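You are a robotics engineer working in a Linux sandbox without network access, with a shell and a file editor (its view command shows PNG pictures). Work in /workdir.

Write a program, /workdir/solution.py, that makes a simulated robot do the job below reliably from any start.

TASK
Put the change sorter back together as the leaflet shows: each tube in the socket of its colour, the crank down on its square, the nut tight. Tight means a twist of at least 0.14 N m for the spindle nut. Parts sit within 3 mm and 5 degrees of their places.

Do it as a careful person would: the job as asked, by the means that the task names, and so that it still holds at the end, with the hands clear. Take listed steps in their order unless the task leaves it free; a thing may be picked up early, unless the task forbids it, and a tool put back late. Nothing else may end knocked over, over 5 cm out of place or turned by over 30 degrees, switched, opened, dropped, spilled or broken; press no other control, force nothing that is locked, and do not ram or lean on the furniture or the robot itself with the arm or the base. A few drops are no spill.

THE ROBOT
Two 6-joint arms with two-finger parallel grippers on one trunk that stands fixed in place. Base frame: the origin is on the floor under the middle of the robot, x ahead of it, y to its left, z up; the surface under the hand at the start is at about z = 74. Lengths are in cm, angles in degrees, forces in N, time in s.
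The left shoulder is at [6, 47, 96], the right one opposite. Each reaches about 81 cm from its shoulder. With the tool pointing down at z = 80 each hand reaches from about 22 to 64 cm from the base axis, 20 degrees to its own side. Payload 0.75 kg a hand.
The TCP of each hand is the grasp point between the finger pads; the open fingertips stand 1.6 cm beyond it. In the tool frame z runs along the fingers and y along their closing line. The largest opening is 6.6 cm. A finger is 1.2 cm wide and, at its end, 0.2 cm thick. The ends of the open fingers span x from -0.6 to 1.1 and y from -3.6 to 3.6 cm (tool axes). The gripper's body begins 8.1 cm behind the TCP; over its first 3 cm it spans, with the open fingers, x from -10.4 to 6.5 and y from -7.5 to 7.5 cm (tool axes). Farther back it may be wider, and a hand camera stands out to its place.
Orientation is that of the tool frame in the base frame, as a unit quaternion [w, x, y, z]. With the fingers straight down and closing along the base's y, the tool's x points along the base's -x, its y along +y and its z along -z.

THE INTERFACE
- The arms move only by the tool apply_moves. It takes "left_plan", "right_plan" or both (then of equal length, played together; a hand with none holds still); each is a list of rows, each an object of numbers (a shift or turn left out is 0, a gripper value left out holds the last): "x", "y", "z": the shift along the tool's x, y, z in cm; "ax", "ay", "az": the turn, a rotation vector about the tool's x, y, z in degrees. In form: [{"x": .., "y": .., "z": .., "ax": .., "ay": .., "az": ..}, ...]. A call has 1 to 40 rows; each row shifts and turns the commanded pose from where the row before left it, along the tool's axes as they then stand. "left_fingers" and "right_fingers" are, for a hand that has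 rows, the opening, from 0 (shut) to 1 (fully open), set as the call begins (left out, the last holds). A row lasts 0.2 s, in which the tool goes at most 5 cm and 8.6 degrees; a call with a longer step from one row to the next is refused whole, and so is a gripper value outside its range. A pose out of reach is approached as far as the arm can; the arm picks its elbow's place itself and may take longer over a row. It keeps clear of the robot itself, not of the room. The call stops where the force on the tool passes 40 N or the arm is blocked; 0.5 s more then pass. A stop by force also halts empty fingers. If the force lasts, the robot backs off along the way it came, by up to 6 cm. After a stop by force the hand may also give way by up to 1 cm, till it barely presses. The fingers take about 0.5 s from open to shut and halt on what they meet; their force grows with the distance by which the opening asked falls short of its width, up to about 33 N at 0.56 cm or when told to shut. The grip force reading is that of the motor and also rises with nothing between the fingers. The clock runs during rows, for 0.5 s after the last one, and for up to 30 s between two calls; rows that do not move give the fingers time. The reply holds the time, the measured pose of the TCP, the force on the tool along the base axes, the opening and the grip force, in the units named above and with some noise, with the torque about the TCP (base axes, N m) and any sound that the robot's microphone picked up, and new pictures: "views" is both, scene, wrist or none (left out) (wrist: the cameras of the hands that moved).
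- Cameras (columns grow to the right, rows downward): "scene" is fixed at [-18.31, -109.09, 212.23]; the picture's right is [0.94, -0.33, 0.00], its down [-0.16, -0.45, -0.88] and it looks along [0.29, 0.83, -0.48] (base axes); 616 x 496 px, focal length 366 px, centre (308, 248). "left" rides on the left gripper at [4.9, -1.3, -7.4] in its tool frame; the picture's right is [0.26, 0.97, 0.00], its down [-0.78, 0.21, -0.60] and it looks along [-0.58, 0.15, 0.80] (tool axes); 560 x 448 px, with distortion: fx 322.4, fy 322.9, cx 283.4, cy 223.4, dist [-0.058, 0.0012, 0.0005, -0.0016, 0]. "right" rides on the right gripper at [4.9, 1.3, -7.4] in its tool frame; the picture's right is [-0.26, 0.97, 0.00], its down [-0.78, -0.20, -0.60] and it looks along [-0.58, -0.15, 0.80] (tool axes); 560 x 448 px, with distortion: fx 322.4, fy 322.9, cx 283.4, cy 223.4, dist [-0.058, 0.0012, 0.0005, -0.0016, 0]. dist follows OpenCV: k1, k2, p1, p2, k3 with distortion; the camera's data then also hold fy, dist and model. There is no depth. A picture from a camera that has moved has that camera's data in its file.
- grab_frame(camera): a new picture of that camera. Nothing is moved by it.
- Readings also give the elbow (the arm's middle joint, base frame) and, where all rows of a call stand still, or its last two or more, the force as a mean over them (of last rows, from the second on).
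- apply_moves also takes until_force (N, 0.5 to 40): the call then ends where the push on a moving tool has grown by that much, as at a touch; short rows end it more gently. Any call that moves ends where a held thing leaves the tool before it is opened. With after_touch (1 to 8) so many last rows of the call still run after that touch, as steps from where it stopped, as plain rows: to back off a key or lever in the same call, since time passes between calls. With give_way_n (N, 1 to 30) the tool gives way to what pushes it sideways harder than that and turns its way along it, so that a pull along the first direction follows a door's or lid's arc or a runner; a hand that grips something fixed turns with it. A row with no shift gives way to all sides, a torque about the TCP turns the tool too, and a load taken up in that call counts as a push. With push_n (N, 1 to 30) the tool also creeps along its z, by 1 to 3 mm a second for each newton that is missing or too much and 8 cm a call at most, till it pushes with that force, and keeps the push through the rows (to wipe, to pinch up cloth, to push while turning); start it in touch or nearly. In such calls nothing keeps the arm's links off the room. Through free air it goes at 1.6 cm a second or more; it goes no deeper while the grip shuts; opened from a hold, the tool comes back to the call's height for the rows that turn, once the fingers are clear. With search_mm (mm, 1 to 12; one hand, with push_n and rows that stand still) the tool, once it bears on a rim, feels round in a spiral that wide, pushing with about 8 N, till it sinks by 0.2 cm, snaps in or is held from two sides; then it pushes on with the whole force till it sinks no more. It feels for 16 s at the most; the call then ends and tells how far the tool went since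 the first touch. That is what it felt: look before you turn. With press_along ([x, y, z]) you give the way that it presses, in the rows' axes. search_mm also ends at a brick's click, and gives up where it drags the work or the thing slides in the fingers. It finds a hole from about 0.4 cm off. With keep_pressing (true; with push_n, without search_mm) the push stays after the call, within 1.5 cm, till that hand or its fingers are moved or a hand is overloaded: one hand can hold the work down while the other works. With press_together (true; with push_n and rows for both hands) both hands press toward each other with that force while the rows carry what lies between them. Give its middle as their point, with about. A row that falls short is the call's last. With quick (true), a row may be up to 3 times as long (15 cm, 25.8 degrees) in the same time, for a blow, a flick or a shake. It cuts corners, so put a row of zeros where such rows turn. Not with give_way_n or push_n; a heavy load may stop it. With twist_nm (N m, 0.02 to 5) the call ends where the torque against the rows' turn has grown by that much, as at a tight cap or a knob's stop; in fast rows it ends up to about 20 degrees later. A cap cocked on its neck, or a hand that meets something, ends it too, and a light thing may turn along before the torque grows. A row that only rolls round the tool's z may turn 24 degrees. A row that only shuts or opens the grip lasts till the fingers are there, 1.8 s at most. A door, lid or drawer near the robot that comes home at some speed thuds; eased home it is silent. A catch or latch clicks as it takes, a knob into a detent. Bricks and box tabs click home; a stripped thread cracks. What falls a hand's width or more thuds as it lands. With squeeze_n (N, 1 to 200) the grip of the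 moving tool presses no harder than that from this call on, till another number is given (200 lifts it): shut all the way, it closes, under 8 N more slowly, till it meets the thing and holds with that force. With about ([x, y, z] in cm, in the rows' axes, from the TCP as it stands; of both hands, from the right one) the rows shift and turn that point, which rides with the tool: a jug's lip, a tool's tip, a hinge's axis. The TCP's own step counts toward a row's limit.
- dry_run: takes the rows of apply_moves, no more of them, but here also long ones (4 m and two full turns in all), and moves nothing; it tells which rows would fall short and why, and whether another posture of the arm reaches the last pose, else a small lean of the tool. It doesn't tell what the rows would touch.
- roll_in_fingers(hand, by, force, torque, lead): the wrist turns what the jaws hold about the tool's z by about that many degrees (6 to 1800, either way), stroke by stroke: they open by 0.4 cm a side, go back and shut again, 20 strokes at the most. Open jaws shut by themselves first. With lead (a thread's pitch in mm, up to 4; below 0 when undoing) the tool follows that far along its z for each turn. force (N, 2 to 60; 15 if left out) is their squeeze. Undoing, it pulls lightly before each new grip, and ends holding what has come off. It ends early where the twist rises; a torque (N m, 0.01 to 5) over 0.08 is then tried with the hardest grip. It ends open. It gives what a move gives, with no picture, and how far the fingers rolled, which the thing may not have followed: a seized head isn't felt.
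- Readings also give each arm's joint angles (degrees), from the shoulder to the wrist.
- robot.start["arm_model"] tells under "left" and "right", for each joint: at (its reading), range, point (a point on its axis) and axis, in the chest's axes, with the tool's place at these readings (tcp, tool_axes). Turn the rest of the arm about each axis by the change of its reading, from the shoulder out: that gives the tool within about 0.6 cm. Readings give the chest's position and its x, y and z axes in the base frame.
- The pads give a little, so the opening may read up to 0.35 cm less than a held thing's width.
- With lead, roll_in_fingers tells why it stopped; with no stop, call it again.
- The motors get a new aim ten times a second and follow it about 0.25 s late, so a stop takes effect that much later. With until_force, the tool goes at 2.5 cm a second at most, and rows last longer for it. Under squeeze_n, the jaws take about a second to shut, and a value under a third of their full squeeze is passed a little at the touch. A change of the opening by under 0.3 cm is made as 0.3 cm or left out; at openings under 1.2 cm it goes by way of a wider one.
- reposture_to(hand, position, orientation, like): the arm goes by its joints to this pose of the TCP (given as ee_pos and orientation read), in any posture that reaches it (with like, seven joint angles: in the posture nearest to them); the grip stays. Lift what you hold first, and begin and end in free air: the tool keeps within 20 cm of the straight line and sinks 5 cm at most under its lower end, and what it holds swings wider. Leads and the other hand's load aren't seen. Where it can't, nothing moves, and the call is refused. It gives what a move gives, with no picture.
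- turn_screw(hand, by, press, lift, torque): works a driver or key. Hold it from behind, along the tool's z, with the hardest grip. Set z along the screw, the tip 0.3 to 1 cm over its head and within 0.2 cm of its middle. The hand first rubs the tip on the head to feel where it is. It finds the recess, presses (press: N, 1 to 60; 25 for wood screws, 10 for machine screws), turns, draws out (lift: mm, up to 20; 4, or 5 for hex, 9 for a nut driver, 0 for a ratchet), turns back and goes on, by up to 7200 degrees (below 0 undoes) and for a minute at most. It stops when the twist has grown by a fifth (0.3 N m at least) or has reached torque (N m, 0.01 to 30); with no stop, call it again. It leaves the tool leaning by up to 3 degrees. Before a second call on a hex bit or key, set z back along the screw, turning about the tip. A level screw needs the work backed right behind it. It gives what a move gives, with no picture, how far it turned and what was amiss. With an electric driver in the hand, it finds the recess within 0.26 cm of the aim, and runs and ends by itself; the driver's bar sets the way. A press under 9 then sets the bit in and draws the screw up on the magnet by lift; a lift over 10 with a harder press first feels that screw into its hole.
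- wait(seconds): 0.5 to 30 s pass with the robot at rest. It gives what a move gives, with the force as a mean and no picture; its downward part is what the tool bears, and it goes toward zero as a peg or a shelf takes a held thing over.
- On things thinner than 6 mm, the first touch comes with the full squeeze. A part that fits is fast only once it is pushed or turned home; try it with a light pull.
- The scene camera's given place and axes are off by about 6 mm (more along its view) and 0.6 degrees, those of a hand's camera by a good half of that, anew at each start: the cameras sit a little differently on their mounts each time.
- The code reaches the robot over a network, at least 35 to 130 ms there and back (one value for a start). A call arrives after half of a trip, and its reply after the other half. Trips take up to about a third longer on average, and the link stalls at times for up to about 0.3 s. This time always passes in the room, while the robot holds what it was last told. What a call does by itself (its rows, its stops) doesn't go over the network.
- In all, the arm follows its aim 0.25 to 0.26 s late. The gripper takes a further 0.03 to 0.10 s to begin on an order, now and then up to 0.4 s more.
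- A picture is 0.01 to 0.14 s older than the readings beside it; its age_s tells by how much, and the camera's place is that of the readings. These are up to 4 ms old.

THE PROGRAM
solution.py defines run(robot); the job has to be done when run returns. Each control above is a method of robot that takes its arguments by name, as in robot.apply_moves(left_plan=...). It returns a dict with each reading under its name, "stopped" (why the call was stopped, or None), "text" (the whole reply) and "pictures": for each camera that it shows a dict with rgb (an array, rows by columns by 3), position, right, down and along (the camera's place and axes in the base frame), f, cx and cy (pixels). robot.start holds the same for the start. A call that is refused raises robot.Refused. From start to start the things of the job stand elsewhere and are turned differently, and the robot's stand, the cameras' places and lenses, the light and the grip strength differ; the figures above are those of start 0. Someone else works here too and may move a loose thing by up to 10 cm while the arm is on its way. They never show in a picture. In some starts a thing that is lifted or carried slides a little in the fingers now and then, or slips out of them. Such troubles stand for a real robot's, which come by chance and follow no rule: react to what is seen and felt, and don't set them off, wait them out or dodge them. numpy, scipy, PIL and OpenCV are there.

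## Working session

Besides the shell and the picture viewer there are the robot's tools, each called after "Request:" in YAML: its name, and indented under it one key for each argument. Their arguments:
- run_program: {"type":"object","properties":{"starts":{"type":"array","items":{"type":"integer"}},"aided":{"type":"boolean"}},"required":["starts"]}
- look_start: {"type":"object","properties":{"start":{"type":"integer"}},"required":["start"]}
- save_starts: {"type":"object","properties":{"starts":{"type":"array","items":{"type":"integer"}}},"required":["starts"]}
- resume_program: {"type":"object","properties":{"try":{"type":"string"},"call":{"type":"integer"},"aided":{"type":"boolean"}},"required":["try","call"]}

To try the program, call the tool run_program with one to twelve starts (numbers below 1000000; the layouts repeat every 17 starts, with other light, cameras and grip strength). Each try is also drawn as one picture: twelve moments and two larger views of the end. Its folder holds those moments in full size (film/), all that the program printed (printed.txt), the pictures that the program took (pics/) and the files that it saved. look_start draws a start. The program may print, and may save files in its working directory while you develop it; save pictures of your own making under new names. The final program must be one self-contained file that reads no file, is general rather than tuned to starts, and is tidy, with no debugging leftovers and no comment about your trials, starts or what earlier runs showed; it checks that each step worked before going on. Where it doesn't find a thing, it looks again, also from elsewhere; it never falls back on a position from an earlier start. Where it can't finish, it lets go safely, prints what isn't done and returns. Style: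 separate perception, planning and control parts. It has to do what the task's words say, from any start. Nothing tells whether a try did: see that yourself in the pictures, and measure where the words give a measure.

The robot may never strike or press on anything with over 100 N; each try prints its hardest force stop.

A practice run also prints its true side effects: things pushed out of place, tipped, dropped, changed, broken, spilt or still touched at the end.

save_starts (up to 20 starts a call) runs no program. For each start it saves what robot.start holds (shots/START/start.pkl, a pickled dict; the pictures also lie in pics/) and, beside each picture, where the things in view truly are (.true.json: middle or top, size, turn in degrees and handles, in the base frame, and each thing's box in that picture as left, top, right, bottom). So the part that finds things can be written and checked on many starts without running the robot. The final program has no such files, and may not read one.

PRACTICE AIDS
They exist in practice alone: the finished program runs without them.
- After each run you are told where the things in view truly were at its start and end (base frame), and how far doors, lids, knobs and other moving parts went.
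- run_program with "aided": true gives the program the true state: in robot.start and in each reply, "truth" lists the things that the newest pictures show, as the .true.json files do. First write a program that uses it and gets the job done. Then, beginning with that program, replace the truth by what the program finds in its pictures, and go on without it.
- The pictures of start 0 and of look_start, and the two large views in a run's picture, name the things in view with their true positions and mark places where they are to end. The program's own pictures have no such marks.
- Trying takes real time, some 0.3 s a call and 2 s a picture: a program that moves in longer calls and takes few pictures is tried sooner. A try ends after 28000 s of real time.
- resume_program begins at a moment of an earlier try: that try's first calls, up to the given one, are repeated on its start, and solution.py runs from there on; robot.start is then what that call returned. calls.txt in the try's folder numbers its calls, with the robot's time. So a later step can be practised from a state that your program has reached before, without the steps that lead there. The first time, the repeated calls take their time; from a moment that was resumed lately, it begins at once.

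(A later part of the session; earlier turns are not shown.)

```bash
cd /workdir && ls && ls src dev && wc -l src/*
```

```text
dev
pics
runs
shots
solution.py
src
src_old1
src_old2
src_old3
start0
v
dev:
b1.py
b2.py
b3.py
b4.py
ba.py
base_fit.pkl
base_fit2.pkl
bmodel.py
c1.py
c2.py
c3.py
calls.py
camu.py
d1.py
d2.py
d3.py
e1.py
e10.py
e11.py
e12.py
e13.py
e14.py
e15.py
e16.py
e17.py
e18.py
e19.py
e2.py
e3.py
e4.py
e5.py
e6.py
e7.py
e8.py
e9.py
exlib.py
f1.py
f2.py
final.py
fing.pkl
fit_bowl.pkl
fit_crank.pkl
fit_disc.pkl
fit_nut.pkl
fit_rail.pkl
fit_shield.pkl
fit_stand.pkl
fit_tube.pkl
g1.py
g2.py
hsv.pkl
hsv2.pkl
k1.py
k2.py
k3.py
k4.py
k5.py
k6.py
lay.py
lib.py
mk.sh
ml.py
mont.py
p1.py
p2.py
p3.py
p3r.py
p4.py
p5.py
pmodel.py
r_base.py
r_shield.py
rec.py
refit.py
s1.py
s2.py
s3.py
s4.npy
s4.py
sm.sh
sub.py
t2.py
t_find.py
t_new.py
t_nut.py
t_plan.py
trk.py
v1.py
v2.py
v3.py
v4.py
w1.py
w2.py

src:
a_geometry.py
b_parts.py
c_robot.py
d_perception.py
d_world.py
e_planning.py
f_control.py
g_workbench.py
h_delivery.py
i_tightening.py
j_assembly.py
   223 src/a_geometry.py
   159 src/b_parts.py
   165 src/c_robot.py
   242 src/d_perception.py
   337 src/d_world.py
   286 src/e_planning.py
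   113 src/f_control.py
   184 src/g_workbench.py
   195 src/h_delivery.py
   135 src/i_tightening.py
   221 src/j_assembly.py
  2260 total
```

```bash
cd /workdir && cat src/a_geometry.py src/b_parts.py
```

```text
"""Puts the change sorter together: tubes, shield, rail, bowl, disc, crank, nut.

Lengths are in cm and angles in degrees. A pose is a 4 x 4 matrix; a twist is a
shift followed by a rotation vector in radians.
"""
from collections import namedtuple
from itertools import permutations, product

import cv2
import numpy as np
from scipy.spatial.transform import Rotation


# =============================================================================
# Geometry
# =============================================================================

def turn(axis, degrees):
    """Pose, or array of poses, turned about a coordinate axis."""
    angle = np.radians(degrees)
    i, j = {'x': (1, 2), 'y': (2, 0), 'z': (0, 1)}[axis]
    pose = np.tile(np.eye(4), np.shape(angle) + (1, 1))
    pose[..., i, i] = pose[..., j, j] = np.cos(angle)
    pose[..., j, i] = np.sin(angle)
    pose[..., i, j] = -np.sin(angle)
    return pose


def shift(x=0.0, y=0.0, z=0.0):
    """Pose, or array of poses, shifted along the coordinate axes."""
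    offset = np.stack(np.broadcast_arrays(x, y, z), -1)
    pose = np.tile(np.eye(4), offset.shape[:-1] + (1, 1))
    pose[..., :3, 3] = offset
    return pose


DOWN = turn('y', 180)


def inverse(pose):
    return np.linalg.inv(pose)


def transform(pose, points):
    """Points (n x 3) carried by a pose, or by each of an array of poses."""
    return points @ np.swapaxes(pose[..., :3, :3], -1, -2) + pose[..., None, :3, 3]


def about(point, pose):
    """A turn, or array of turns, about this point in place of the origin."""
    return shift(*point) @ pose @ shift(*np.negative(point))


def twist_pose(twist):
    pose = shift(*twist[:3])
    pose[:3, :3] = cv2.Rodrigues(np.array(twist[3:], float))[0]
    return pose


def pose_twist(pose):
    return np.r_[pose[:3, 3], Rotation.from_matrix(pose[:3, :3]).as_rotvec()]


def adjoint(pose):
    """Matrix that takes a twist from the axes of a pose to those of its parent."""
    rotation = pose[:3, :3]
    matrix = np.zeros((6, 6))
    matrix[:3, :3] = matrix[3:, 3:] = rotation
    matrix[:3, 3:] = np.cross(pose[:3, 3], rotation.T).T
    return matrix


def gap(first, second):
    """Distance and angle between two poses."""
    twist = pose_twist(inverse(first) @ second)
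    return np.linalg.norm(twist[:3]), np.degrees(np.linalg.norm(twist[3:]))


def yaw_of(pose):
    return np.degrees(np.arctan2(pose[1, 0], pose[0, 0]))


def lean_of(pose):
    """Angle between the z axis of a pose and the vertical."""
    return np.degrees(np.arccos(np.clip(pose[..., 2, 2], -1, 1)))


def wrap(degrees, period=360):
    return (degrees + period / 2) % period - period / 2


def unit(vectors):
    return vectors / np.maximum(np.linalg.norm(vectors, axis=-1, keepdims=True), 1e-9)


Box = namedtuple('Box', 'x y z colour bevel', defaults=[0.03])
Ring = namedtuple('Ring', 'centre inner outer z colour bevel', defaults=[0.03])
Hole = namedtuple('Hole', 'centre radius z')
Outline = namedtuple('Outline', 'points tangents outward rim colours probes')


class Shape:
    """A rigid body made of boxes and upright rings, sampled along its edges."""

    def __init__(self, step, *pieces):
        self.step = step
        self.edges, self.walls, self.boxes, self.rings = [], [], [], []
        for piece in pieces:
            {Box: self._add_box, Ring: self._add_ring, Hole: self._add_hole}[type(piece)](*piece)
        self.edges = np.vstack(self.edges)
        self.walls = np.vstack(self.walls or [np.zeros((0, 5))])
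        self.boxes = np.reshape(self.boxes, (-1, 8))
        self.rings = np.reshape(self.rings, (-1, 7))
        points = self.edges[:, :3]
        self.low, self.high = points.min(0), points.max(0)
        self.centre, self.radius = (self.low + self.high) / 2, np.linalg.norm(self.high - self.low) / 2
        self.samples = points[np.unique(np.round(points / 1.3), axis=0, return_index=True)[1]]

    def _stations(self, low, high):
        count = max(1, round((high - low) / self.step))
        return low + (np.arange(count) + 0.5) / count * (high - low)

    def _add_edge(self, points, tangent, first_normal, second_normal, bevel, colour):
        vectors = np.broadcast_arrays(points, tangent, first_normal, second_normal)
        self.edges.append(np.hstack([*vectors, np.tile([bevel, colour], (len(points), 1))]))

    def _add_box(self, x, y, z, colour, bevel):
        limits, axes = np.sort([x, y, z], axis=1).astype(float), np.eye(3)
        self.boxes.append([*limits[:, 0], *limits[:, 1], bevel, colour])
        for along, i, j in product(range(3), (0, 1), (0, 1)):
            u, v = (along + 1) % 3, (along + 2) % 3
            low, high = limits[along]
            if high - low >= 0.35:
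                points = (self._stations(low + bevel, high - bevel)[:, None] * axes[along]
                          + limits[u, i] * axes[u] + limits[v, j] * axes[v])
                self._add_edge(points, axes[along], (2 * i - 1) * axes[u], (2 * j - 1) * axes[v],
                               bevel, colour)

    def _add_circle(self, centre, radius, z, up, outward, bevel, colour):
        count = max(14, round(2 * np.pi * radius / self.step))
        radial = turn('z', np.arange(count) * 360 / count)[:, :3, 0]
        self._add_edge(np.r_[centre, z] + radius * radial, np.cross([0, 0, 1], radial),
                       [0, 0, up], outward * radial, bevel, colour)

    def _add_ring(self, centre, inner, outer, z, colour, bevel):
        self.rings.append([*centre, *z, inner, outer, bevel])
        for level, up in zip(z, (-1, 1)):
            self._add_circle(centre, outer, level, up, 1, bevel, colour)
            if inner > 0:
                self._add_circle(centre, inner, level, up, -1, 0, ANY)
        levels = self._stations(z[0] + bevel, z[1] - bevel)
        self.walls.append([[*centre, level, outer, colour] for level in levels])

    def _add_hole(self, centre, radius, z):
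        self._add_circle(centre, radius, z, 1, -1, 0, ANY)

    def outline(self, eye):
        """Edge points that face the eye; rim marks those on a silhouette."""
        points, tangents, first, second, bevel, colours = np.split(self.edges, [3, 6, 9, 12, 13], 1)
        sight = unit(eye - points)
        faces = np.stack([(first * sight).sum(1) > 0, (second * sight).sum(1) > 0])
        rim, facing = faces[0] != faces[1], faces.any(0)
        middle = unit(first + second)
        outward = unit(np.cross(tangents, sight))
        outward *= np.sign((outward * middle).sum(1, keepdims=True))
        points = points + bevel * (np.where(rim[:, None], outward, middle) - first - second)
        probes = points + (0.04 + 0.3 * bevel) * middle
        groups = [[column[facing] for column in (points, tangents, outward, rim, colours[:, 0], probes)]]

        offset = eye[:2] - self.walls[:, :2]
        ratio = self.walls[:, 3] / np.maximum(np.linalg.norm(offset, axis=1), 1e-6)
        walls, offset, ratio = self.walls[ratio < 0.83], offset[ratio < 0.83], ratio[ratio < 0.83]
        for side in (-1, 1):
            angle = np.arctan2(offset[:, 1], offset[:, 0]) + side * np.arccos(ratio)
            outward = np.c_[np.cos(angle), np.sin(angle), 0 * angle]
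            points = walls[:, :3] + walls[:, 3:4] * outward
            groups.append([points, np.tile([0, 0, 1.0], (len(walls), 1)), outward,
                           np.ones(len(walls), bool), walls[:, 4], points + 0.04 * outward])
        return Outline(*map(np.concatenate, zip(*groups)))

    def hides(self, points, eye):
        """Which of the points this body hides from the eye."""
        ray = eye - points
        ray[np.abs(ray) < 1e-9] = 1e-9
        hidden = np.zeros(len(points), bool)
        for box in self.boxes[self.boxes[:, 7] != GLASS]:
            inset = 0.3 * box[6]
            low, high = (box[:3] + inset - points) / ray, (box[3:6] - inset - points) / ray
            hidden |= (np.maximum(np.minimum(low, high).max(1), 0)
                       < np.minimum(np.maximum(low, high).min(1), 1))
        a = (ray[:, :2] ** 2).sum(1)
        for x, y, bottom, top, inner, outer, bevel in self.rings:
            offset = points[:, :2] - [x, y]
            b, c = (offset * ray[:, :2]).sum(1), (offset ** 2).sum(1)
            root = np.sqrt(np.maximum(b * b - a * (c - outer ** 2), 0))
            low = (bottom + 0.3 * bevel - points[:, 2]) / ray[:, 2]
            high = (top - 0.3 * bevel - points[:, 2]) / ray[:, 2]
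            enter = np.maximum(np.maximum(np.minimum(low, high), (-b - root) / a), 0)
            leave = np.minimum(np.minimum(np.maximum(low, high), (-b + root) / a), 1)
            widest = np.maximum(a * enter ** 2 + 2 * b * enter, a * leave ** 2 + 2 * b * leave) + c
            hidden |= (enter < leave) & (widest > inner ** 2)
        return hidden

    def resting(self, angles):
        """Poses of the body on a floor at z = 0, rolled about x by each of the angles."""
        poses = turn('x', angles)
        return shift(z=-transform(poses, self.edges[:, :3])[..., 2].min(-1)) @ poses

    def distance(self, points):
        """Signed distance from each point to the body."""
        def outside(excess):
            return np.linalg.norm(np.maximum(excess, 0), axis=1) + np.minimum(excess.max(1), 0)

        nearest = np.full(len(points), np.inf)
        for box in self.boxes:
            nearest = np.minimum(nearest, outside(np.maximum(box[:3] - points, points - box[3:6])))
        for x, y, bottom, top, inner, outer, _ in self.rings:
            radial = np.hypot(points[:, 0] - x, points[:, 1] - y)
            excess = np.c_[np.maximum(radial - outer, inner - radial if inner else -outer),
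                           np.maximum(bottom - points[:, 2], points[:, 2] - top)]
            nearest = np.minimum(nearest, outside(excess))
        return nearest


# =============================================================================
# Models of the parts
# =============================================================================
# Each part's frame has its origin on the underside and z up. On the base, x runs
# along the row of sockets and -y is the front.

ANY, GLASS, TEAL, GREEN, RED, BLUE, ORANGE, YELLOW, CREAM, BLACK, BRASS, WOOD, STEEL = range(13)

FEET, PLATE_TOP, POST_TOP, TOWER_TOP, LUG_TOP = 0.22, 1.97, 9.74, 11.75, 12.44
SOCKET_Y, SOCKET_TOP, SLOT_Y = -5.31, 3.0, -7.905
SPINDLE, SPINDLE_TOP = (0, 1.73), 19.0
PIN_X, PIN_TOP = 8.41, 11.0
TUBE_HEIGHT, STAND_FLOOR, STRIP_LEVEL = 7.48, 0.4, 7.0
BOWL_FLOOR, HUB_TOP, SQUARE_TOP = 0.43, 4.57, 5.37
# Colour, place of the socket along the row, and radius of each tube.
TUBES = {'quarter tube': (ORANGE, 5.60, 1.455), 'dime tube': (GREEN, -5.60, 1.135),
         'nickel tube': (BLUE, 1.71, 1.30), 'penny tube': (RED, -2.00, 1.19)}
ROUND = 15

# pose: the tool in the part's frame; width: of the part between the pads;
# opening: of the fingers on the way in; cost: how much it is to be avoided.
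Grasp = namedtuple('Grasp', 'pose width opening cost')
# symmetry: the turn about z that leaves the part the same; key: a colour to seek it by, and
# where on the part, give or take, its middle lies; patch: how much of it shows, in square cm;
# swivel: how far it may turn about z as the fingers shut on it; falls: the turns about x at which it
# may lie after a fall.
Part = namedtuple('Part', 'shape symmetry key patch grasps swivel falls', defaults=[(), 0, ()])


def pinches(point, heading, width, opening, depth, cost=0.0, steepest=50):
    """Grasps that close across the heading and lean along it, with the point on the pads."""
    grasps = []
    for way, lean in product((0, 180), range(-steepest, steepest + 1, 5)):
        if abs(lean) > 20 or lean % 10 == 0:
            pose = (shift(*point) @ turn('z', heading + way) @ turn('y', -lean) @ DOWN
                    @ shift(-0.2 * depth, 0, -depth))
            grasps.append(Grasp(pose, width, opening, cost + (lean / 30) ** 2 + 0.3 * (lean < 0)))
    return grasps


def base_part():
    pieces = [Box((-9.5, 9.5), (-9.0, 9.0), (FEET, PLATE_TOP), TEAL, 0.49),
              Box((-3.38, 3.38), (-2.6, 8.42), (1.37, TOWER_TOP), TEAL, 0.4),
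              Ring(SPINDLE, 0, 0.39, (TOWER_TOP - 0.3, 18.87), STEEL, 0.25)]
    for colour, x, radius in TUBES.values():
        pieces.append(Ring((x, SOCKET_Y), radius + 0.07, radius + 0.36, (PLATE_TOP, SOCKET_TOP), colour, 0))
    for side in (-1, 1):
        post = (1.67, POST_TOP)
        pieces += [Box((side * 0.91, side * 1.5), (7.24, 8.32), (TOWER_TOP - 0.3, LUG_TOP), TEAL, 0.08),
                   Box((side * 7.73, side * 8.27), (-7.66, -4.21), post, TEAL),
                   Box((side * 7.73, side * 8.27), (-8.79, -8.15), post, TEAL),
                   Box((side * 8.27, side * 9.11), (-8.79, -4.21), post, TEAL),
                   Ring((side * PIN_X, SOCKET_Y + 0.02), 0, 0.305, (POST_TOP - 0.2, 10.87), STEEL, 0.2)]
    return Part(Shape(0.45, *pieces), 360, (TEAL, (0, 0.5, 4.5), 3.5), 380)


def tube_part(colour, radius):
    shape = Shape(0.25, Ring((0, 0), radius - 0.2, radius, (0, TUBE_HEIGHT), colour, 0.04))
    grasps = pinches((0, 0, TUBE_HEIGHT - 0.7), 0, 2 * radius, 2 * radius + 2.2, 0.8, steepest=70)
    return Part(shape, ROUND, (colour, (0, 0, TUBE_HEIGHT / 2), 0.8), 14, grasps)


def stand_part():
    blocks = [Box((x * 4.71, x * 6.27), (y * 0.275, y * 1.03), (0.25, 2.15), WOOD)
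              for x, y in product((-1, 1), repeat=2)]
    plate = Box((-7.5, 7.5), (-2.97, 2.97), (0, 0.35), WOOD)
    return Part(Shape(0.3, plate, *blocks), 180, (WOOD, (0, 0, 0.5), 1.5), 70)


def shield_part():
    shape = Shape(0.25, Box((-8.2, 8.2), (-0.19, 0.19), (6.42, 7.61), BLACK),
                  Box((-8.2, 8.2), (-0.19, 0.19), (0, 6.42), GLASS, 0))
    grasps = [grasp for x in (0, -2, 2, -4, 4, -5.5, 5.5)
              for grasp in pinches((x, 0, STRIP_LEVEL), 0, 0.4, 3.2, 0.5, (x / 4) ** 2, 70)]
    return Part(shape, 180, (BLACK, (0, 0, STRIP_LEVEL), 1.5), 14, grasps)


def rail_part():
    holes = [Hole((x, 0.83), radius - 0.205, 0.47) for _, x, radius in TUBES.values()]
    holes += [Hole((side * PIN_X, 0.83), 0.37, 0.47) for side in (-1, 1)]
    shape = Shape(0.3, Box((-9.1, 9.1), (-2.57, 2.57), (0, 0.47), STEEL),
                  Box((-9.1, 9.1), (-2.57, -2.21), (0.45, 1.6), YELLOW),
                  Box((-9.1, 9.1), (2.29, 2.57), (0.37, 1.29), STEEL), *holes)
    grasps = [grasp for x in (0, -2.5, 2.5, -5, 5)
              for grasp in pinches((x, -2.39, 1.2), 0, 0.36, 2.2, 1.1, (x / 4) ** 2)]
    return Part(shape, 360, (YELLOW, (0, -2.39, 1.2), 1.5), 14, grasps)


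def bowl_part():
    spout = [Box((-1.53, 1.53), (-7.44, -7.16), (0, 1.34), RED),
             Box((-1.43, 1.43), (-7.34, -5.0), (0, 0.3), RED, 0)]
    spout += [Box((side * 1.26, side * 1.53), (-7.44, -5.0), (0, 1.34), RED) for side in (-1, 1)]
    shape = Shape(0.3, Ring((0, 0), 4.915, 5.25, (0, 3.8), CREAM, 0.04),
                  Ring((0, 0), 0.476, 5.0, (0, BOWL_FLOOR), CREAM, 0),
                  Box((-0.79, 0.79), (5.0, 6.6), (0, 0.45), CREAM), *spout)
    grasps = [grasp for angle in range(0, 360, 15)
              for grasp in pinches(turn('z', angle)[:3, :3] @ [5.08, 0, 2.8], angle + 90, 0.34, 2.6, 0.6)]
    return Part(shape, 360, (CREAM, (0, 0, 2.2), 1.2), 95, grasps, 3)


def disc_part():
    shape = Shape(0.22, Ring((0, 0), 0, 4.6, (0, 0.41), BLACK),
                  Ring((0, 0), 0, 1.52, (0.2, HUB_TOP), BLACK),
                  Box((-0.9, 0.9), (-0.9, 0.9), (HUB_TOP - 0.2, SQUARE_TOP), STEEL),
                  Hole((0, 0), 0.47, SQUARE_TOP))
    grasps = [grasp for heading in range(0, 90, ROUND)
              for grasp in pinches((0, 0, 3.6), heading, 3.05, 5.2, 0.6, steepest=60)]
    return Part(shape, 90, (BLACK, (0, 0, 0.8), 1.2), 60, grasps, 3)


def crank_part():
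    frame = [box for side in (-1, 1)
             for box in (Box((side * 0.99, side * 1.6), (-1.6, 1.6), (0, 0.78), STEEL),
                         Box((-0.99, 0.99), (side * 0.99, side * 1.6), (0, 0.78), STEEL))]
    shape = Shape(0.2, Box((1.6, 6.42), (-0.59, 0.59), (0, 0.75), STEEL),
                  Ring((5.64, 0), 0, 0.69, (0.75, 3.12), RED, 0.08),
                  Ring((-3.1, 0), 0, 1.57, (0, 0.79), STEEL), *frame)
    # Those by the knob and by the plate's faces are for a crank that lies on its side.
    grasps = pinches((0, 0, 0.5), 0, 3.2, 5.0, 1.25) + pinches((5.64, 0, 2.1), 90, 1.38, 3.2, 1.0, 20, 70)
    grasps += [grasp._replace(pose=turn('x', side * 90) @ grasp.pose) for side in (-1, 1)
               for grasp in pinches((0, side * 0.39, 1.1), 0, 0.78, 2.8, 0.9, 20)]
    return Part(shape, 360, (RED, (5.64, 0, 2.0), 0.4), 3, grasps, falls=(90, -90, 111, -111))


def nut_part():
    shape = Shape(0.14, Ring((0, 0), 0.45, 1.4, (0.1, 1.3), BRASS))
    grasps = pinches((0, 0, 1.0), 0, 2.8, 4.6, 1.1, steepest=70)
    return Part(shape, ROUND, (BRASS, (0, 0, 0.9), 0.4), 7, grasps)


PARTS = {'base': base_part(),
         **{name: tube_part(colour, radius) for name, (colour, _, radius) in TUBES.items()},
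         'stand': stand_part(), 'shield': shield_part(), 'rail': rail_part(), 'bowl': bowl_part(),
         'disc': disc_part(), 'crank': crank_part(), 'nut': nut_part()}

# Where a part may catch on its way down. height: above its place; corners: where on its underside;
# tilt: how far its near side is dipped to find the way in; swing: how far it is turned to and fro.
Ledge = namedtuple('Ledge', 'height corners tilt swing', defaults=[[(0, 0)], 0, 0])
# host: what takes the part; pose: its place in the host's frame; turns: the turn about z between
# equal places; slide: the last stretch, which it may go by itself; thread: how far down it is screwed from there.
Seat = namedtuple('Seat', 'host pose turns ledges slide thread', defaults=[(), 0, 0])
DISC_LEVEL = TOWER_TOP + BOWL_FLOOR
THREAD_TOP, THREAD_LENGTH, THREAD_PITCH = 18.57, 0.76, 0.125
SQUARE, SHIELD_ENDS = list(product((-1, 1), repeat=2)), [(-8.2, 0), (8.2, 0)]
STAND_SEAT = Seat('stand', shift(z=STAND_FLOOR), 180, [Ledge(1.75, SHIELD_ENDS, 5)])
# In the leaflet's order.
SEATS = {
    **{name: Seat('base', shift(x, SOCKET_Y, PLATE_TOP), ROUND, [Ledge(SOCKET_TOP - PLATE_TOP, SQUARE, 6)])
       for name, (_, x, _) in TUBES.items()},
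    'shield': Seat('base', shift(0, SLOT_Y, PLATE_TOP), 180, [Ledge(POST_TOP - PLATE_TOP, SHIELD_ENDS, 5)], 1.0),
    'rail': Seat('base', shift(0, SOCKET_Y - 0.81, POST_TOP), 360,
                 [Ledge(PIN_TOP - POST_TOP, [(-PIN_X, 0.83), (PIN_X, 0.83)])]),
    'bowl': Seat('base', shift(*SPINDLE, TOWER_TOP), 360,
                 [Ledge(SPINDLE_TOP - TOWER_TOP), Ledge(LUG_TOP - TOWER_TOP, [(0, 6)], swing=2)]),
    'disc': Seat('base', shift(*SPINDLE, DISC_LEVEL), ROUND, [Ledge(SPINDLE_TOP - DISC_LEVEL)]),
    'crank': Seat('disc', shift(z=HUB_TOP), 90, [Ledge(SQUARE_TOP - HUB_TOP, SQUARE, -5)]),
    'nut': Seat('base', shift(*SPINDLE, THREAD_TOP), 5, [Ledge(SPINDLE_TOP - THREAD_TOP)], thread=THREAD_LENGTH),
}
```

```bash
cd /workdir && cat src/c_robot.py src/d_perception.py
```

```text
# =============================================================================
# Model of the robot
# =============================================================================

HANDS = ('left', 'right')
OTHER_HAND = {'left': 'right', 'right': 'left'}
SIDE = {'left': 1, 'right': -1}
SHOULDER = {'left': np.array([6, 47, 96.0]), 'right': np.array([6, -47, 96.0])}
ELBOW_OFFSET, LINK_LENGTH, HAND_LENGTH = 5.955, 30.0, 19.975
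UPPER_ARM, KINK = np.hypot(ELBOW_OFFSET, LINK_LENGTH), np.arctan2(ELBOW_OFFSET, LINK_LENGTH)
JOINT_AXES = 'zyyzyz'
LINKS = [shift(), shift(ELBOW_OFFSET, 0, LINK_LENGTH), shift(z=LINK_LENGTH),
         shift(), shift(), shift(z=HAND_LENGTH)]
# The working range keeps away from the joint stops and the singular postures.
JOINT_LOW = np.array([-110, -70, 25, -120, 8, -170.0])
JOINT_HIGH = np.array([110, 70, 150, 120, 123, 170.0])
# Torque, in N cm, that bends each joint by a degree.
JOINT_STIFFNESS = np.array([140, 140, 140, 35, 35, 35])
FULL_OPENING = 6.6
CAMERA_MOUNT = {'left': twist_pose([4.8351, -1.3047, -7.3153, -0.5433, -0.4182, 1.2638]),
                'right': twist_pose([4.8365, 1.3097, -7.4198, -0.4483, -0.5821, 1.7600])}

# Sections of a finger: z, then the spans in x and, from the pad outward, in y.
FINGER_SECTIONS = np.array([[1.62, -0.26, 0.74, 0.00, 0.15], [-3.5, -2.10, 1.80, 0.50, 2.47],
                            [-4.4, -2.50, 2.60, 0.55, 2.55], [-5.1, -2.70, 2.65, 0.55, 2.55],
                            [-7.3, -2.00, 1.90, 0.55, 2.55]])
# Balls that cover the gripper's body and the wrist: x, y, z, radius.
BODY_BALLS = np.array(
    [(x, y, -8.6, 1.8) for x in (-1.1, 1.5) for y in np.linspace(-6.4, 6.4, 7)]
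    + [(x, y, z, 1.7) for x, z in ((5.4, -8.0), (4.0, -9.5)) for y in (-1.4, 1.4)]
    + [(x, y, -11.7, 2.7) for x in (-9.7, -7.2, -4.7) for y in (-1.0, 1.0)]
    + [(-0.7, 0, -12.0, 3.6), (0, 0, -16.0, 4.0), (0, 0, -20.0, 4.2)])


def joint_margin(joints):
    """Degrees left to the nearest end of the working range."""
    return np.minimum(joints - JOINT_LOW, JOINT_HIGH - joints).min(-1)


def spare_reach(joints):
    """How much farther from the shoulder the wrist can go."""
    def reach(elbow):
        return (UPPER_ARM + LINK_LENGTH) * np.cos((np.radians(elbow) - KINK) / 2)

    return reach(JOINT_LOW[2]) - reach(joints[..., 2])


def joint_loads(joints):
    """Lever of the arm's weight at each joint, as a share of its greatest."""
    q = np.radians(np.moveaxis(joints, -1, 0))
    upper, fore = np.sin(q[1] + 0.2), np.sin(q[1] + q[2])
    reach = np.cos(q[1] + q[2]) * np.cos(q[3]) * np.sin(q[4]) + fore * np.cos(q[4])
    roll = -fore * np.sin(q[3]) * np.sin(q[4])
    pitch = fore * np.cos(q[3]) * np.cos(q[4]) + np.cos(q[1] + q[2]) * np.sin(q[4])
    return np.stack([0 * fore, 0.55 * upper + 0.38 * fore + 0.07 * reach,
                     0.85 * fore + 0.15 * reach, roll, pitch, 0 * fore], -1)


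def finger_corners(opening, levels):
    """Corners of both fingers' sections at these levels, as finger x level x corner x 3."""
    z, *spans = FINGER_SECTIONS[::-1].T
    x_low, x_high, y_low, y_high = (np.interp(levels, z, span) for span in spans)
    corners = np.array([[x, y + opening / 2, levels]
                        for x in (x_low, (x_low + x_high) / 2, x_high) for y in (y_low, y_high)])
    corners = corners.transpose(2, 0, 1)
    return np.stack([corners, corners * [1, -1, 1]])


def hand_balls(opening, coarse=False):
    """Balls, in the tool's axes, that cover the whole hand."""
    if coarse:
        return np.vstack([np.c_[finger_corners(opening, np.array([0.8, -2, -5])).mean(2).reshape(-1, 3), [0.9, 1.8, 2.5] * 2],
                          BODY_BALLS])
    tips = finger_corners(opening, np.r_[1.62:-3:-0.65, -3.5:-7.5:-0.9]).reshape(-1, 3)
    return np.vstack([np.c_[tips, np.interp(-tips[:, 2], [-1.6, 1, 5], [0, 0.05, 0.4])], BODY_BALLS])


def joint_twists(frames):
    """Twist of the tool, in base axes, for one degree of each joint."""
    axes = [frame[:3, 'xyz'.index(axis)] for frame, axis in zip(frames, JOINT_AXES)]
    points = [frame[:3, 3] for frame in frames]
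    return np.radians(np.c_[np.cross(points, axes), axes].T)


class Linkage:
    """Relates an arm's joint readings to the poses of its links."""

    def __init__(self, hand):
        self.hand = hand
        # By joint: a fixed offset, a give in proportion to its load, and a passing flex.
        self.errors = np.zeros((3, 6))

    def _error(self, joints):
        offsets, give, flex = self.errors
        return offsets + give * joint_loads(joints) + flex

    def chain(self, joints):
        """Frames of the six joints, and the tool's pose."""
        frames, pose = [], shift(*SHOULDER[self.hand])
        for axis, angle, link in zip(JOINT_AXES, np.moveaxis(joints + self._error(joints), -1, 0), LINKS):
            frames.append(pose @ turn(axis, angle))
            pose = frames[-1] @ link
        return frames, pose

    def tool(self, joints):
        return self.chain(joints)[1]

    def solve(self, pose, least_elbow=0):
        """Joint angles that come nearest to a pose, or to each of an array of poses."""
        wrist = pose[..., :3, 3] - HAND_LENGTH * pose[..., :3, 2] - SHOULDER[self.hand]
        cosine = ((wrist ** 2).sum(-1) - UPPER_ARM ** 2 - LINK_LENGTH ** 2) / (2 * UPPER_ARM * LINK_LENGTH)
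        bend = np.maximum(np.arccos(np.clip(cosine, -1, 1)), np.radians(least_elbow) - KINK)
        waist = np.degrees(np.arctan2(wrist[..., 1], wrist[..., 0]))
        shoulder = np.degrees(np.arctan2(np.hypot(wrist[..., 0], wrist[..., 1]), wrist[..., 2]) - KINK
                              - np.arctan2(LINK_LENGTH * np.sin(bend), UPPER_ARM + LINK_LENGTH * np.cos(bend)))
        elbow = np.degrees(bend + KINK)
        rest = turn('y', -shoulder - elbow) @ turn('z', -waist) @ pose
        angles = np.stack([waist, shoulder, elbow, np.degrees(np.arctan2(rest[..., 1, 2], rest[..., 0, 2])),
                           lean_of(rest), np.degrees(np.arctan2(rest[..., 2, 1], -rest[..., 2, 0]))], -1)
        return angles - self._error(angles - self.errors[0])

    def stretch(self, joints):
        """The way of the joints, as a unit vector, that takes the wrist straight away from the shoulder."""
        frames = self.chain(joints)[0]
        outward = unit(frames[3][:3, 3] - SHOULDER[self.hand])
        return unit(np.linalg.lstsq(joint_twists(frames), np.r_[outward, 0, 0, 0], rcond=None)[0])

    def balls(self, joints, carried):
        """Centres and radii of balls on the arm's links and of those that the tool carries."""
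        frames, tool = self.chain(joints)
        shoulder, elbow, wrist = (frames[i][..., None, :3, 3] for i in (1, 2, 3))
        share = np.linspace(0, 1, 7)[:-1, None]
        centres = [transform(tool, carried[:, :3]), elbow + share * (wrist - elbow),
                   shoulder + share[3:] * (elbow - shoulder)]
        return np.concatenate(centres, -2), np.r_[carried[:, 3], np.full(9, 4.0)]

    def bend(self, joints, point):
        """Degrees by which each joint has to be led ahead to press down with 1 N at a point."""
        twists = np.degrees(joint_twists(self.chain(joints)[0]))
        return -(twists[2] + np.cross(twists[3:].T, point)[:, 2]) / JOINT_STIFFNESS

    def line(self, start, goal, step, angle_step):
        """Joint angles in a straight line to the goal, so close that the tool moves a step at most."""
        tools = self.tool(np.linspace(start, goal, 9))
        moves = [gap(a, b) for a, b in zip(tools, tools[1:])]
        count = int(8 * (np.max(moves, 0) / [step, angle_step]).max()) + 1
        return np.linspace(start, goal, count + 1)[1:]


def read_joints(hand, reply):
    """Joint angles that best fit all of a reply's rounded readings."""
    waist, shoulder, _, elbow, roll, pitch, spin = reply[hand + '_joint angles']
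    sign = -SIDE[hand]
    joints = np.array([sign * waist, shoulder, elbow, sign * roll, pitch, sign * spin])
    frames, tool = Linkage(hand).chain(joints)
    twists = joint_twists(frames)
    rows, misses = [np.eye(6) / 0.04], [np.zeros(6)]
    for key, point, used, spread in (('_ee_pos', tool[:3, 3], 6, 0.01),
                                     ('_elbow', frames[2][:3, 3], 2, 0.04)):
        motion = twists[:3] + np.cross(twists[3:].T, point).T
        rows.append(motion * (np.arange(6) < used) / spread)
        misses.append((reply[hand + key] - point) / spread)
    return joints + np.linalg.lstsq(np.vstack(rows), np.concatenate(misses), rcond=None)[0]



# =============================================================================
# Perception: pictures, and outlines fitted to them
# =============================================================================

# Spans of hue (degrees), saturation and brightness, against the table as grey of brightness 1.
COLOUR_SPANS = {TEAL: ((120, 185), (0.08, 0.5), (0.12, 1.2)),
                GREEN: ((100, 145), (0.13, 1.0), (0.12, 1.4)),
                RED: ((-12, 12), (0.25, 1.0), (0.15, 2.2)),
                BLUE: ((206, 258), (0.2, 1.0), (0.1, 1.6)),
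                ORANGE: ((14, 28), (0.38, 1.0), (0.18, 2.2)),
                YELLOW: ((43, 58), (0.28, 1.0), (0.45, 2.4)),
                CREAM: ((32, 60), (0.09, 0.32), (0.45, 1.9)),
                BLACK: ((-60, 300), (0.0, 0.3), (0.0, 0.58)),
                BRASS: ((34, 60), (0.34, 1.0), (0.3, 2.4)),
                WOOD: ((26, 35), (0.27, 0.62), (0.5, 1.8))}

# The visible points of an outline: in the body's axes, and in the picture with their normals.
Trace = namedtuple('Trace', 'points pixels normals weights colours shown')
# pose: the body in the camera's frame; information and gradient: what the picture tells about
# a twist of it; shown: the share of the outline in view; edges, colours: the shares that match.
Sighting = namedtuple('Sighting', 'pose information gradient shown edges colours')


class Lens:
    """Projection of a hand camera."""

    def __init__(self, data):
        self.focal = np.array([data['f'], data.get('fy', data['f'])])
        self.centre = np.array([data['cx'], data['cy']])
        self.distortion = np.array(data.get('dist', np.zeros(5)), float)
        self.size = np.array(data['rgb'].shape[1::-1])

    def project(self, points):
        x, y = np.moveaxis(points[..., :2] / np.maximum(points[..., 2:], 0.3), -1, 0)
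        k1, k2, p1, p2, k3 = self.distortion
        r = np.minimum(x * x + y * y, 2.5)
        gain = 1 + r * (k1 + r * (k2 + r * k3))
        bent = np.stack([x * gain + 2 * p1 * x * y + p2 * (r + 2 * x * x),
                         y * gain + 2 * p2 * x * y + p1 * (r + 2 * y * y)], -1)
        return bent * self.focal + self.centre

    def rays(self, pixels):
        matrix = np.r_[np.c_[np.diag(self.focal), self.centre], [[0, 0, 1]]]
        flat = cv2.undistortPoints(np.reshape(pixels, (-1, 1, 2)).astype(float), matrix, self.distortion)
        return np.c_[flat[:, 0], np.ones(len(flat))]

    def sees(self, points, cover, border=4):
        """Which of the points, in the camera's axes, are in the picture and before its cover."""
        pixels = self.project(points)
        inside = (points[..., 2] > 2) & ((pixels > border) & (pixels < self.size - 1 - border)).all(-1)
        columns, rows = np.moveaxis(np.where(inside[..., None], pixels, 0).astype(int), -1, 0)
        return inside & (points[..., 2] < cover[rows, columns])

    def cover(self, hands, margin, balls=()):
        """Depth of the robot at each pixel, from its hands (pose, opening) and balls (centre, radius)."""
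        patches = []
        for tool, opening in hands:
            for finger in transform(tool, finger_corners(opening, np.linspace(1.62, -7.3, 15))):
                patches += list(np.concatenate([finger[1:], finger[:-1]], 1))
        circle = turn('z', np.arange(0, 360, 30))[:, :2, 0]
        for centre, radius in balls:
            across = unit(np.cross(centre, [0, 1, 0]))
            patches.append(centre + radius * circle @ [across, np.cross(unit(centre), across)])
        patches = [points for points in patches if unit(points)[:, 2].max() > 0.55]
        depth = np.full(self.size[::-1], np.inf, np.float32)
        for points in sorted(patches, key=lambda points: -points[:, 2].mean()):
            cv2.fillConvexPoly(depth, cv2.convexHull(self.project(points).astype(np.int32)),
                               points[:, 2].mean())
        return cv2.erode(depth, np.ones((2 * margin + 1,) * 2, np.uint8))


def sample(image, pixels):
    return cv2.remap(image, pixels.astype(np.float32), None, cv2.INTER_LINEAR,
                     borderMode=cv2.BORDER_REPLICATE)


def slopes(image):
    return [cv2.Sobel(image, cv2.CV_32F, *order, scale=1 / 8) for order in ((1, 0), (0, 1))]


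def edge_worth(slope, level):
    """How surely, from 0 to 1, a slope of colour at this brightness is an edge."""
    contrast = (slope / (0.02 + 0.05 * level)) ** 2
    return contrast / (contrast + 2)


class Picture:
    """A hand camera's picture, scaled to the table's colour."""

    def __init__(self, hand, lens, rgb, white, cover):
        self.hand, self.lens, self.cover = hand, lens, cover
        self.image = cv2.GaussianBlur(rgb / white, (0, 0), 0.6).astype(np.float32)
        across, down = slopes(self.image)
        xx, xy, yy = (cv2.transform(a * b, np.ones((1, 3))) for a, b in
                      ((across, across), (across, down), (down, down)))
        worth = edge_worth(np.sqrt(xx + yy), cv2.cvtColor(self.image, cv2.COLOR_RGB2GRAY)) / (xx + yy + 1e-9)
        # Twice an edge's direction, as a vector, so that crossing edges cancel out.
        self.edge_field = cv2.GaussianBlur(cv2.merge([(xx - yy) * worth, 2 * xy * worth]), (0, 0), 1.5)
        self.hsv = cv2.cvtColor(cv2.GaussianBlur(self.image, (0, 0), 0.7), cv2.COLOR_RGB2HSV)
        self.hsv[..., 0] = (self.hsv[..., 0] + 60) % 360 - 60
        self._masks, self._borders = {}, {}

    def mask(self, colour):
        if colour not in self._masks:
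            low, high = np.array(COLOUR_SPANS[colour], float).T
            self._masks[colour] = (cv2.inRange(self.hsv, low, high) > 0).astype(np.float32)
        return self._masks[colour]

    def border_field(self, colour):
        """Vectors that point out of the patches of a colour, about 1 long at their borders."""
        if colour not in self._borders:
            self._borders[colour] = -6.0 * cv2.merge(slopes(cv2.GaussianBlur(self.mask(colour), (0, 0), 2.5)))
        return self._borders[colour]

    def blobs(self, colour, least_area):
        """Middles and areas of the patches of a colour, largest first."""
        mask = (self.mask(colour) * np.isinf(self.cover)).astype(np.uint8)
        mask = cv2.morphologyEx(mask, cv2.MORPH_CLOSE, np.ones((3, 3), np.uint8))
        _, _, stats, middles = cv2.connectedComponentsWithStats(mask)
        order = [i for i in 1 + np.argsort(-stats[1:, 4]) if stats[i, 4] >= least_area]
        return middles[order], stats[order, 4]


def trace(shape, pose, picture, others=()):
    """The outline of a body at a pose in the camera's frame, less what the other bodies hide."""
    lens, eye = picture.lens, inverse(pose)[:3, 3]
    outline = shape.outline(eye)
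    seen = np.flatnonzero(~shape.hides(outline.probes, eye))
    whole = len(seen)
    seen = seen[lens.sees(transform(pose, outline.points[seen]), picture.cover)]
    for other, other_pose in others:
        local = transform(inverse(other_pose) @ pose, np.vstack([outline.probes[seen], eye]))
        seen = seen[~other.hides(local[:-1], local[-1])]
    points, tangents, outward, rim, colours, _ = (column[seen] for column in outline)
    placed = transform(pose, points)
    pixels = lens.project(placed)
    along, out = (100 * (lens.project(transform(pose, points + 0.01 * way)) - pixels)
                  for way in (tangents, outward))
    normals = unit(along) @ [[0, 1], [-1, 0]]
    normals *= np.where((out * normals).sum(1, keepdims=True) < 0, -1, 1)
    kept = np.linalg.norm(along, axis=1) * placed[:, 2] > 0.25 * lens.focal[0]
    weights = np.where(rim, 1.0, 0.4) * np.where(colours == GLASS, 0.3, 1.0)
    columns = points, pixels, normals, weights, np.where(rim, colours, ANY)
    return Trace(*(column[kept] for column in columns), len(seen) / max(whole, 1))


def pixel_slopes(lens, pose, points):
    """How the pixels of a body's points move with a twist of its pose (n x 2 x 6)."""
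    placed = transform(pose, points)
    pixels = lens.project(placed)
    shifts = np.stack([1e3 * (lens.project(placed + 1e-3 * axis) - pixels) for axis in pose[:3, :3].T], -1)
    return np.concatenate([shifts, np.cross(points[:, None], shifts)], -1)


def seek_outline(shape, pose, spread, picture, others, random):
    """The pose, within its covariance, whose outline lies best on the picture; and its score."""
    found = trace(shape, pose, picture, others)
    if len(found.points) < 8:
        return pose, -np.inf
    points, pixels, normals, weights, colours = (column[::len(found.points) // 110 + 1] for column in found[:5])
    motion = pixel_slopes(picture.lens, pose, points)
    doubled = np.c_[normals[:, 0] ** 2 - normals[:, 1] ** 2, 2 * normals.prod(1)]
    root = np.linalg.cholesky(spread)
    best, width = np.zeros(6), 1.3 * np.eye(6)
    for count in (900, 300, 200, 200):
        draws = np.vstack([best, best + random.standard_normal((count, 6)) @ width.T])
        moved = pixels + (draws @ (motion @ root).reshape(-1, 6).T).reshape(len(draws), -1, 2)
        match = np.einsum('kni,ni->kn', sample(picture.edge_field, moved), doubled)
        for colour in set(colours) & set(COLOUR_SPANS):
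            chosen = colours == colour
            match[:, chosen] += np.einsum('kni,ni->kn', sample(picture.border_field(colour), moved[:, chosen]),
                                          normals[chosen])
        scores = match @ weights / weights.sum() - 0.004 * (draws ** 2).sum(1)
        order = np.argsort(-scores)
        best, leaders = draws[order[0]], draws[order[:24]]
        width = np.linalg.cholesky(0.6 * np.cov(leaders.T) + 0.05 * width @ width.T)
    return pose @ twist_pose(root @ best), scores.max() * found.shown ** 0.5


def edge_candidates(picture, found, reach):
    """Offsets and worths of the edges that cross each point's normal."""
    steps = np.arange(-reach - 1, reach + 1.01, 0.5)
    lines = found.pixels[:, None] + steps[:, None] * found.normals[:, None]
    sideways = (found.normals @ [[0, 1], [-1, 0]])[:, None]
    profile = sum(sample(picture.image, lines + aside * sideways) for aside in (-1.2, 0, 1.2)) / 3
    slope = np.linalg.norm(profile[:, 2:] - profile[:, :-2], axis=2)
    before, here, after = slope[:, :-2], slope[:, 1:-1], slope[:, 2:]
    fine = np.clip(0.25 * (before - after) / np.minimum(before - 2 * here + after, -1e-9), -0.3, 0.3)
    peaks = (here >= before) & (here > after)
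    return steps[2:-2] + fine, peaks * edge_worth(here, profile[:, 2:-2].mean(2))


def fit_outline(shape, pose, expected, spread, picture, others, reaches=(6, 3)):
    """Draws a pose onto the picture's edges, held to the expected one by its covariance."""
    prior = np.linalg.inv(spread)
    for reach in reaches:
        found = trace(shape, pose, picture, others)
        if len(found.points) < 8:
            return None
        offsets, worths = edge_candidates(picture, found, reach)
        motion = np.einsum('ni,nij->nj', found.normals, pixel_slopes(picture.lens, pose, found.points))
        strain, step = pose_twist(inverse(expected) @ pose), np.zeros(6)
        rows = np.arange(len(motion))
        for scale in np.repeat(np.maximum(reach * np.array([0.5, 0.35, 0.25, 0.2]), 0.6), 2):
            misses = offsets - (motion @ step)[:, None]
            chosen = (worths / (1 + (misses / scale) ** 2)).argmax(1)
            miss, worth = misses[rows, chosen], found.weights * worths[rows, chosen]
            weighted = motion.T * worth / (1 + (miss / scale) ** 2) ** 2 / max(1, scale ** 2)
            information = weighted @ motion
            step += np.linalg.solve(information + prior, weighted @ miss - prior @ (strain + step))
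        pose = pose @ twist_pose(step)
    inside = found.pixels + ((motion @ step - 2.0)[:, None] * found.normals)
    matches = [sample(picture.mask(colour), inside[None, found.colours == colour])[0]
               for colour in set(found.colours) & set(COLOUR_SPANS)]
    return Sighting(pose, information, prior @ (strain + step), found.shown,
                    (worth / (1 + miss ** 2)).sum() / found.weights.sum(),
                    np.concatenate(matches).mean() if matches else 0.6)


class Fingers:
    """The edges by which a hand's own camera sees its fingers."""

    # Two ends, measured from the pad, the span between them that is used, and the way out.
    EDGES = [((0.735, 0.146, 1.626), (1.769, 2.475, -3.5), (0.03, 0.65, 16), (1, 1, 0)),
             ((0.735, 0, 1.626), (-0.259, 0, 1.597), (0.2, 0.8, 6), (0, -1, 0.2)),
             ((-0.259, 0, 1.597), (-2.448, 0.609, -4.5), (0.04, 0.8, 16), (0, -1, 0))]

    def __init__(self, opening):
        self.rows = []
        for (first, last, span, outward), side in product(self.EDGES, ([1, 1, 1], [1, -1, 1])):
            way = np.subtract(last, first)
            self.rows += [np.array([np.add(first, [0, opening / 2, 0]) + share * way, unit(way), outward]) * side
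                          for share in np.linspace(*span)]

    def outline(self, eye):
        points, tangents, outward = np.swapaxes(self.rows, 0, 1)
        return Outline(points, tangents, outward, np.ones(len(points), bool), np.full(len(points), BLACK), points)

    def hides(self, points, eye):
        return np.zeros(len(points), bool)
```

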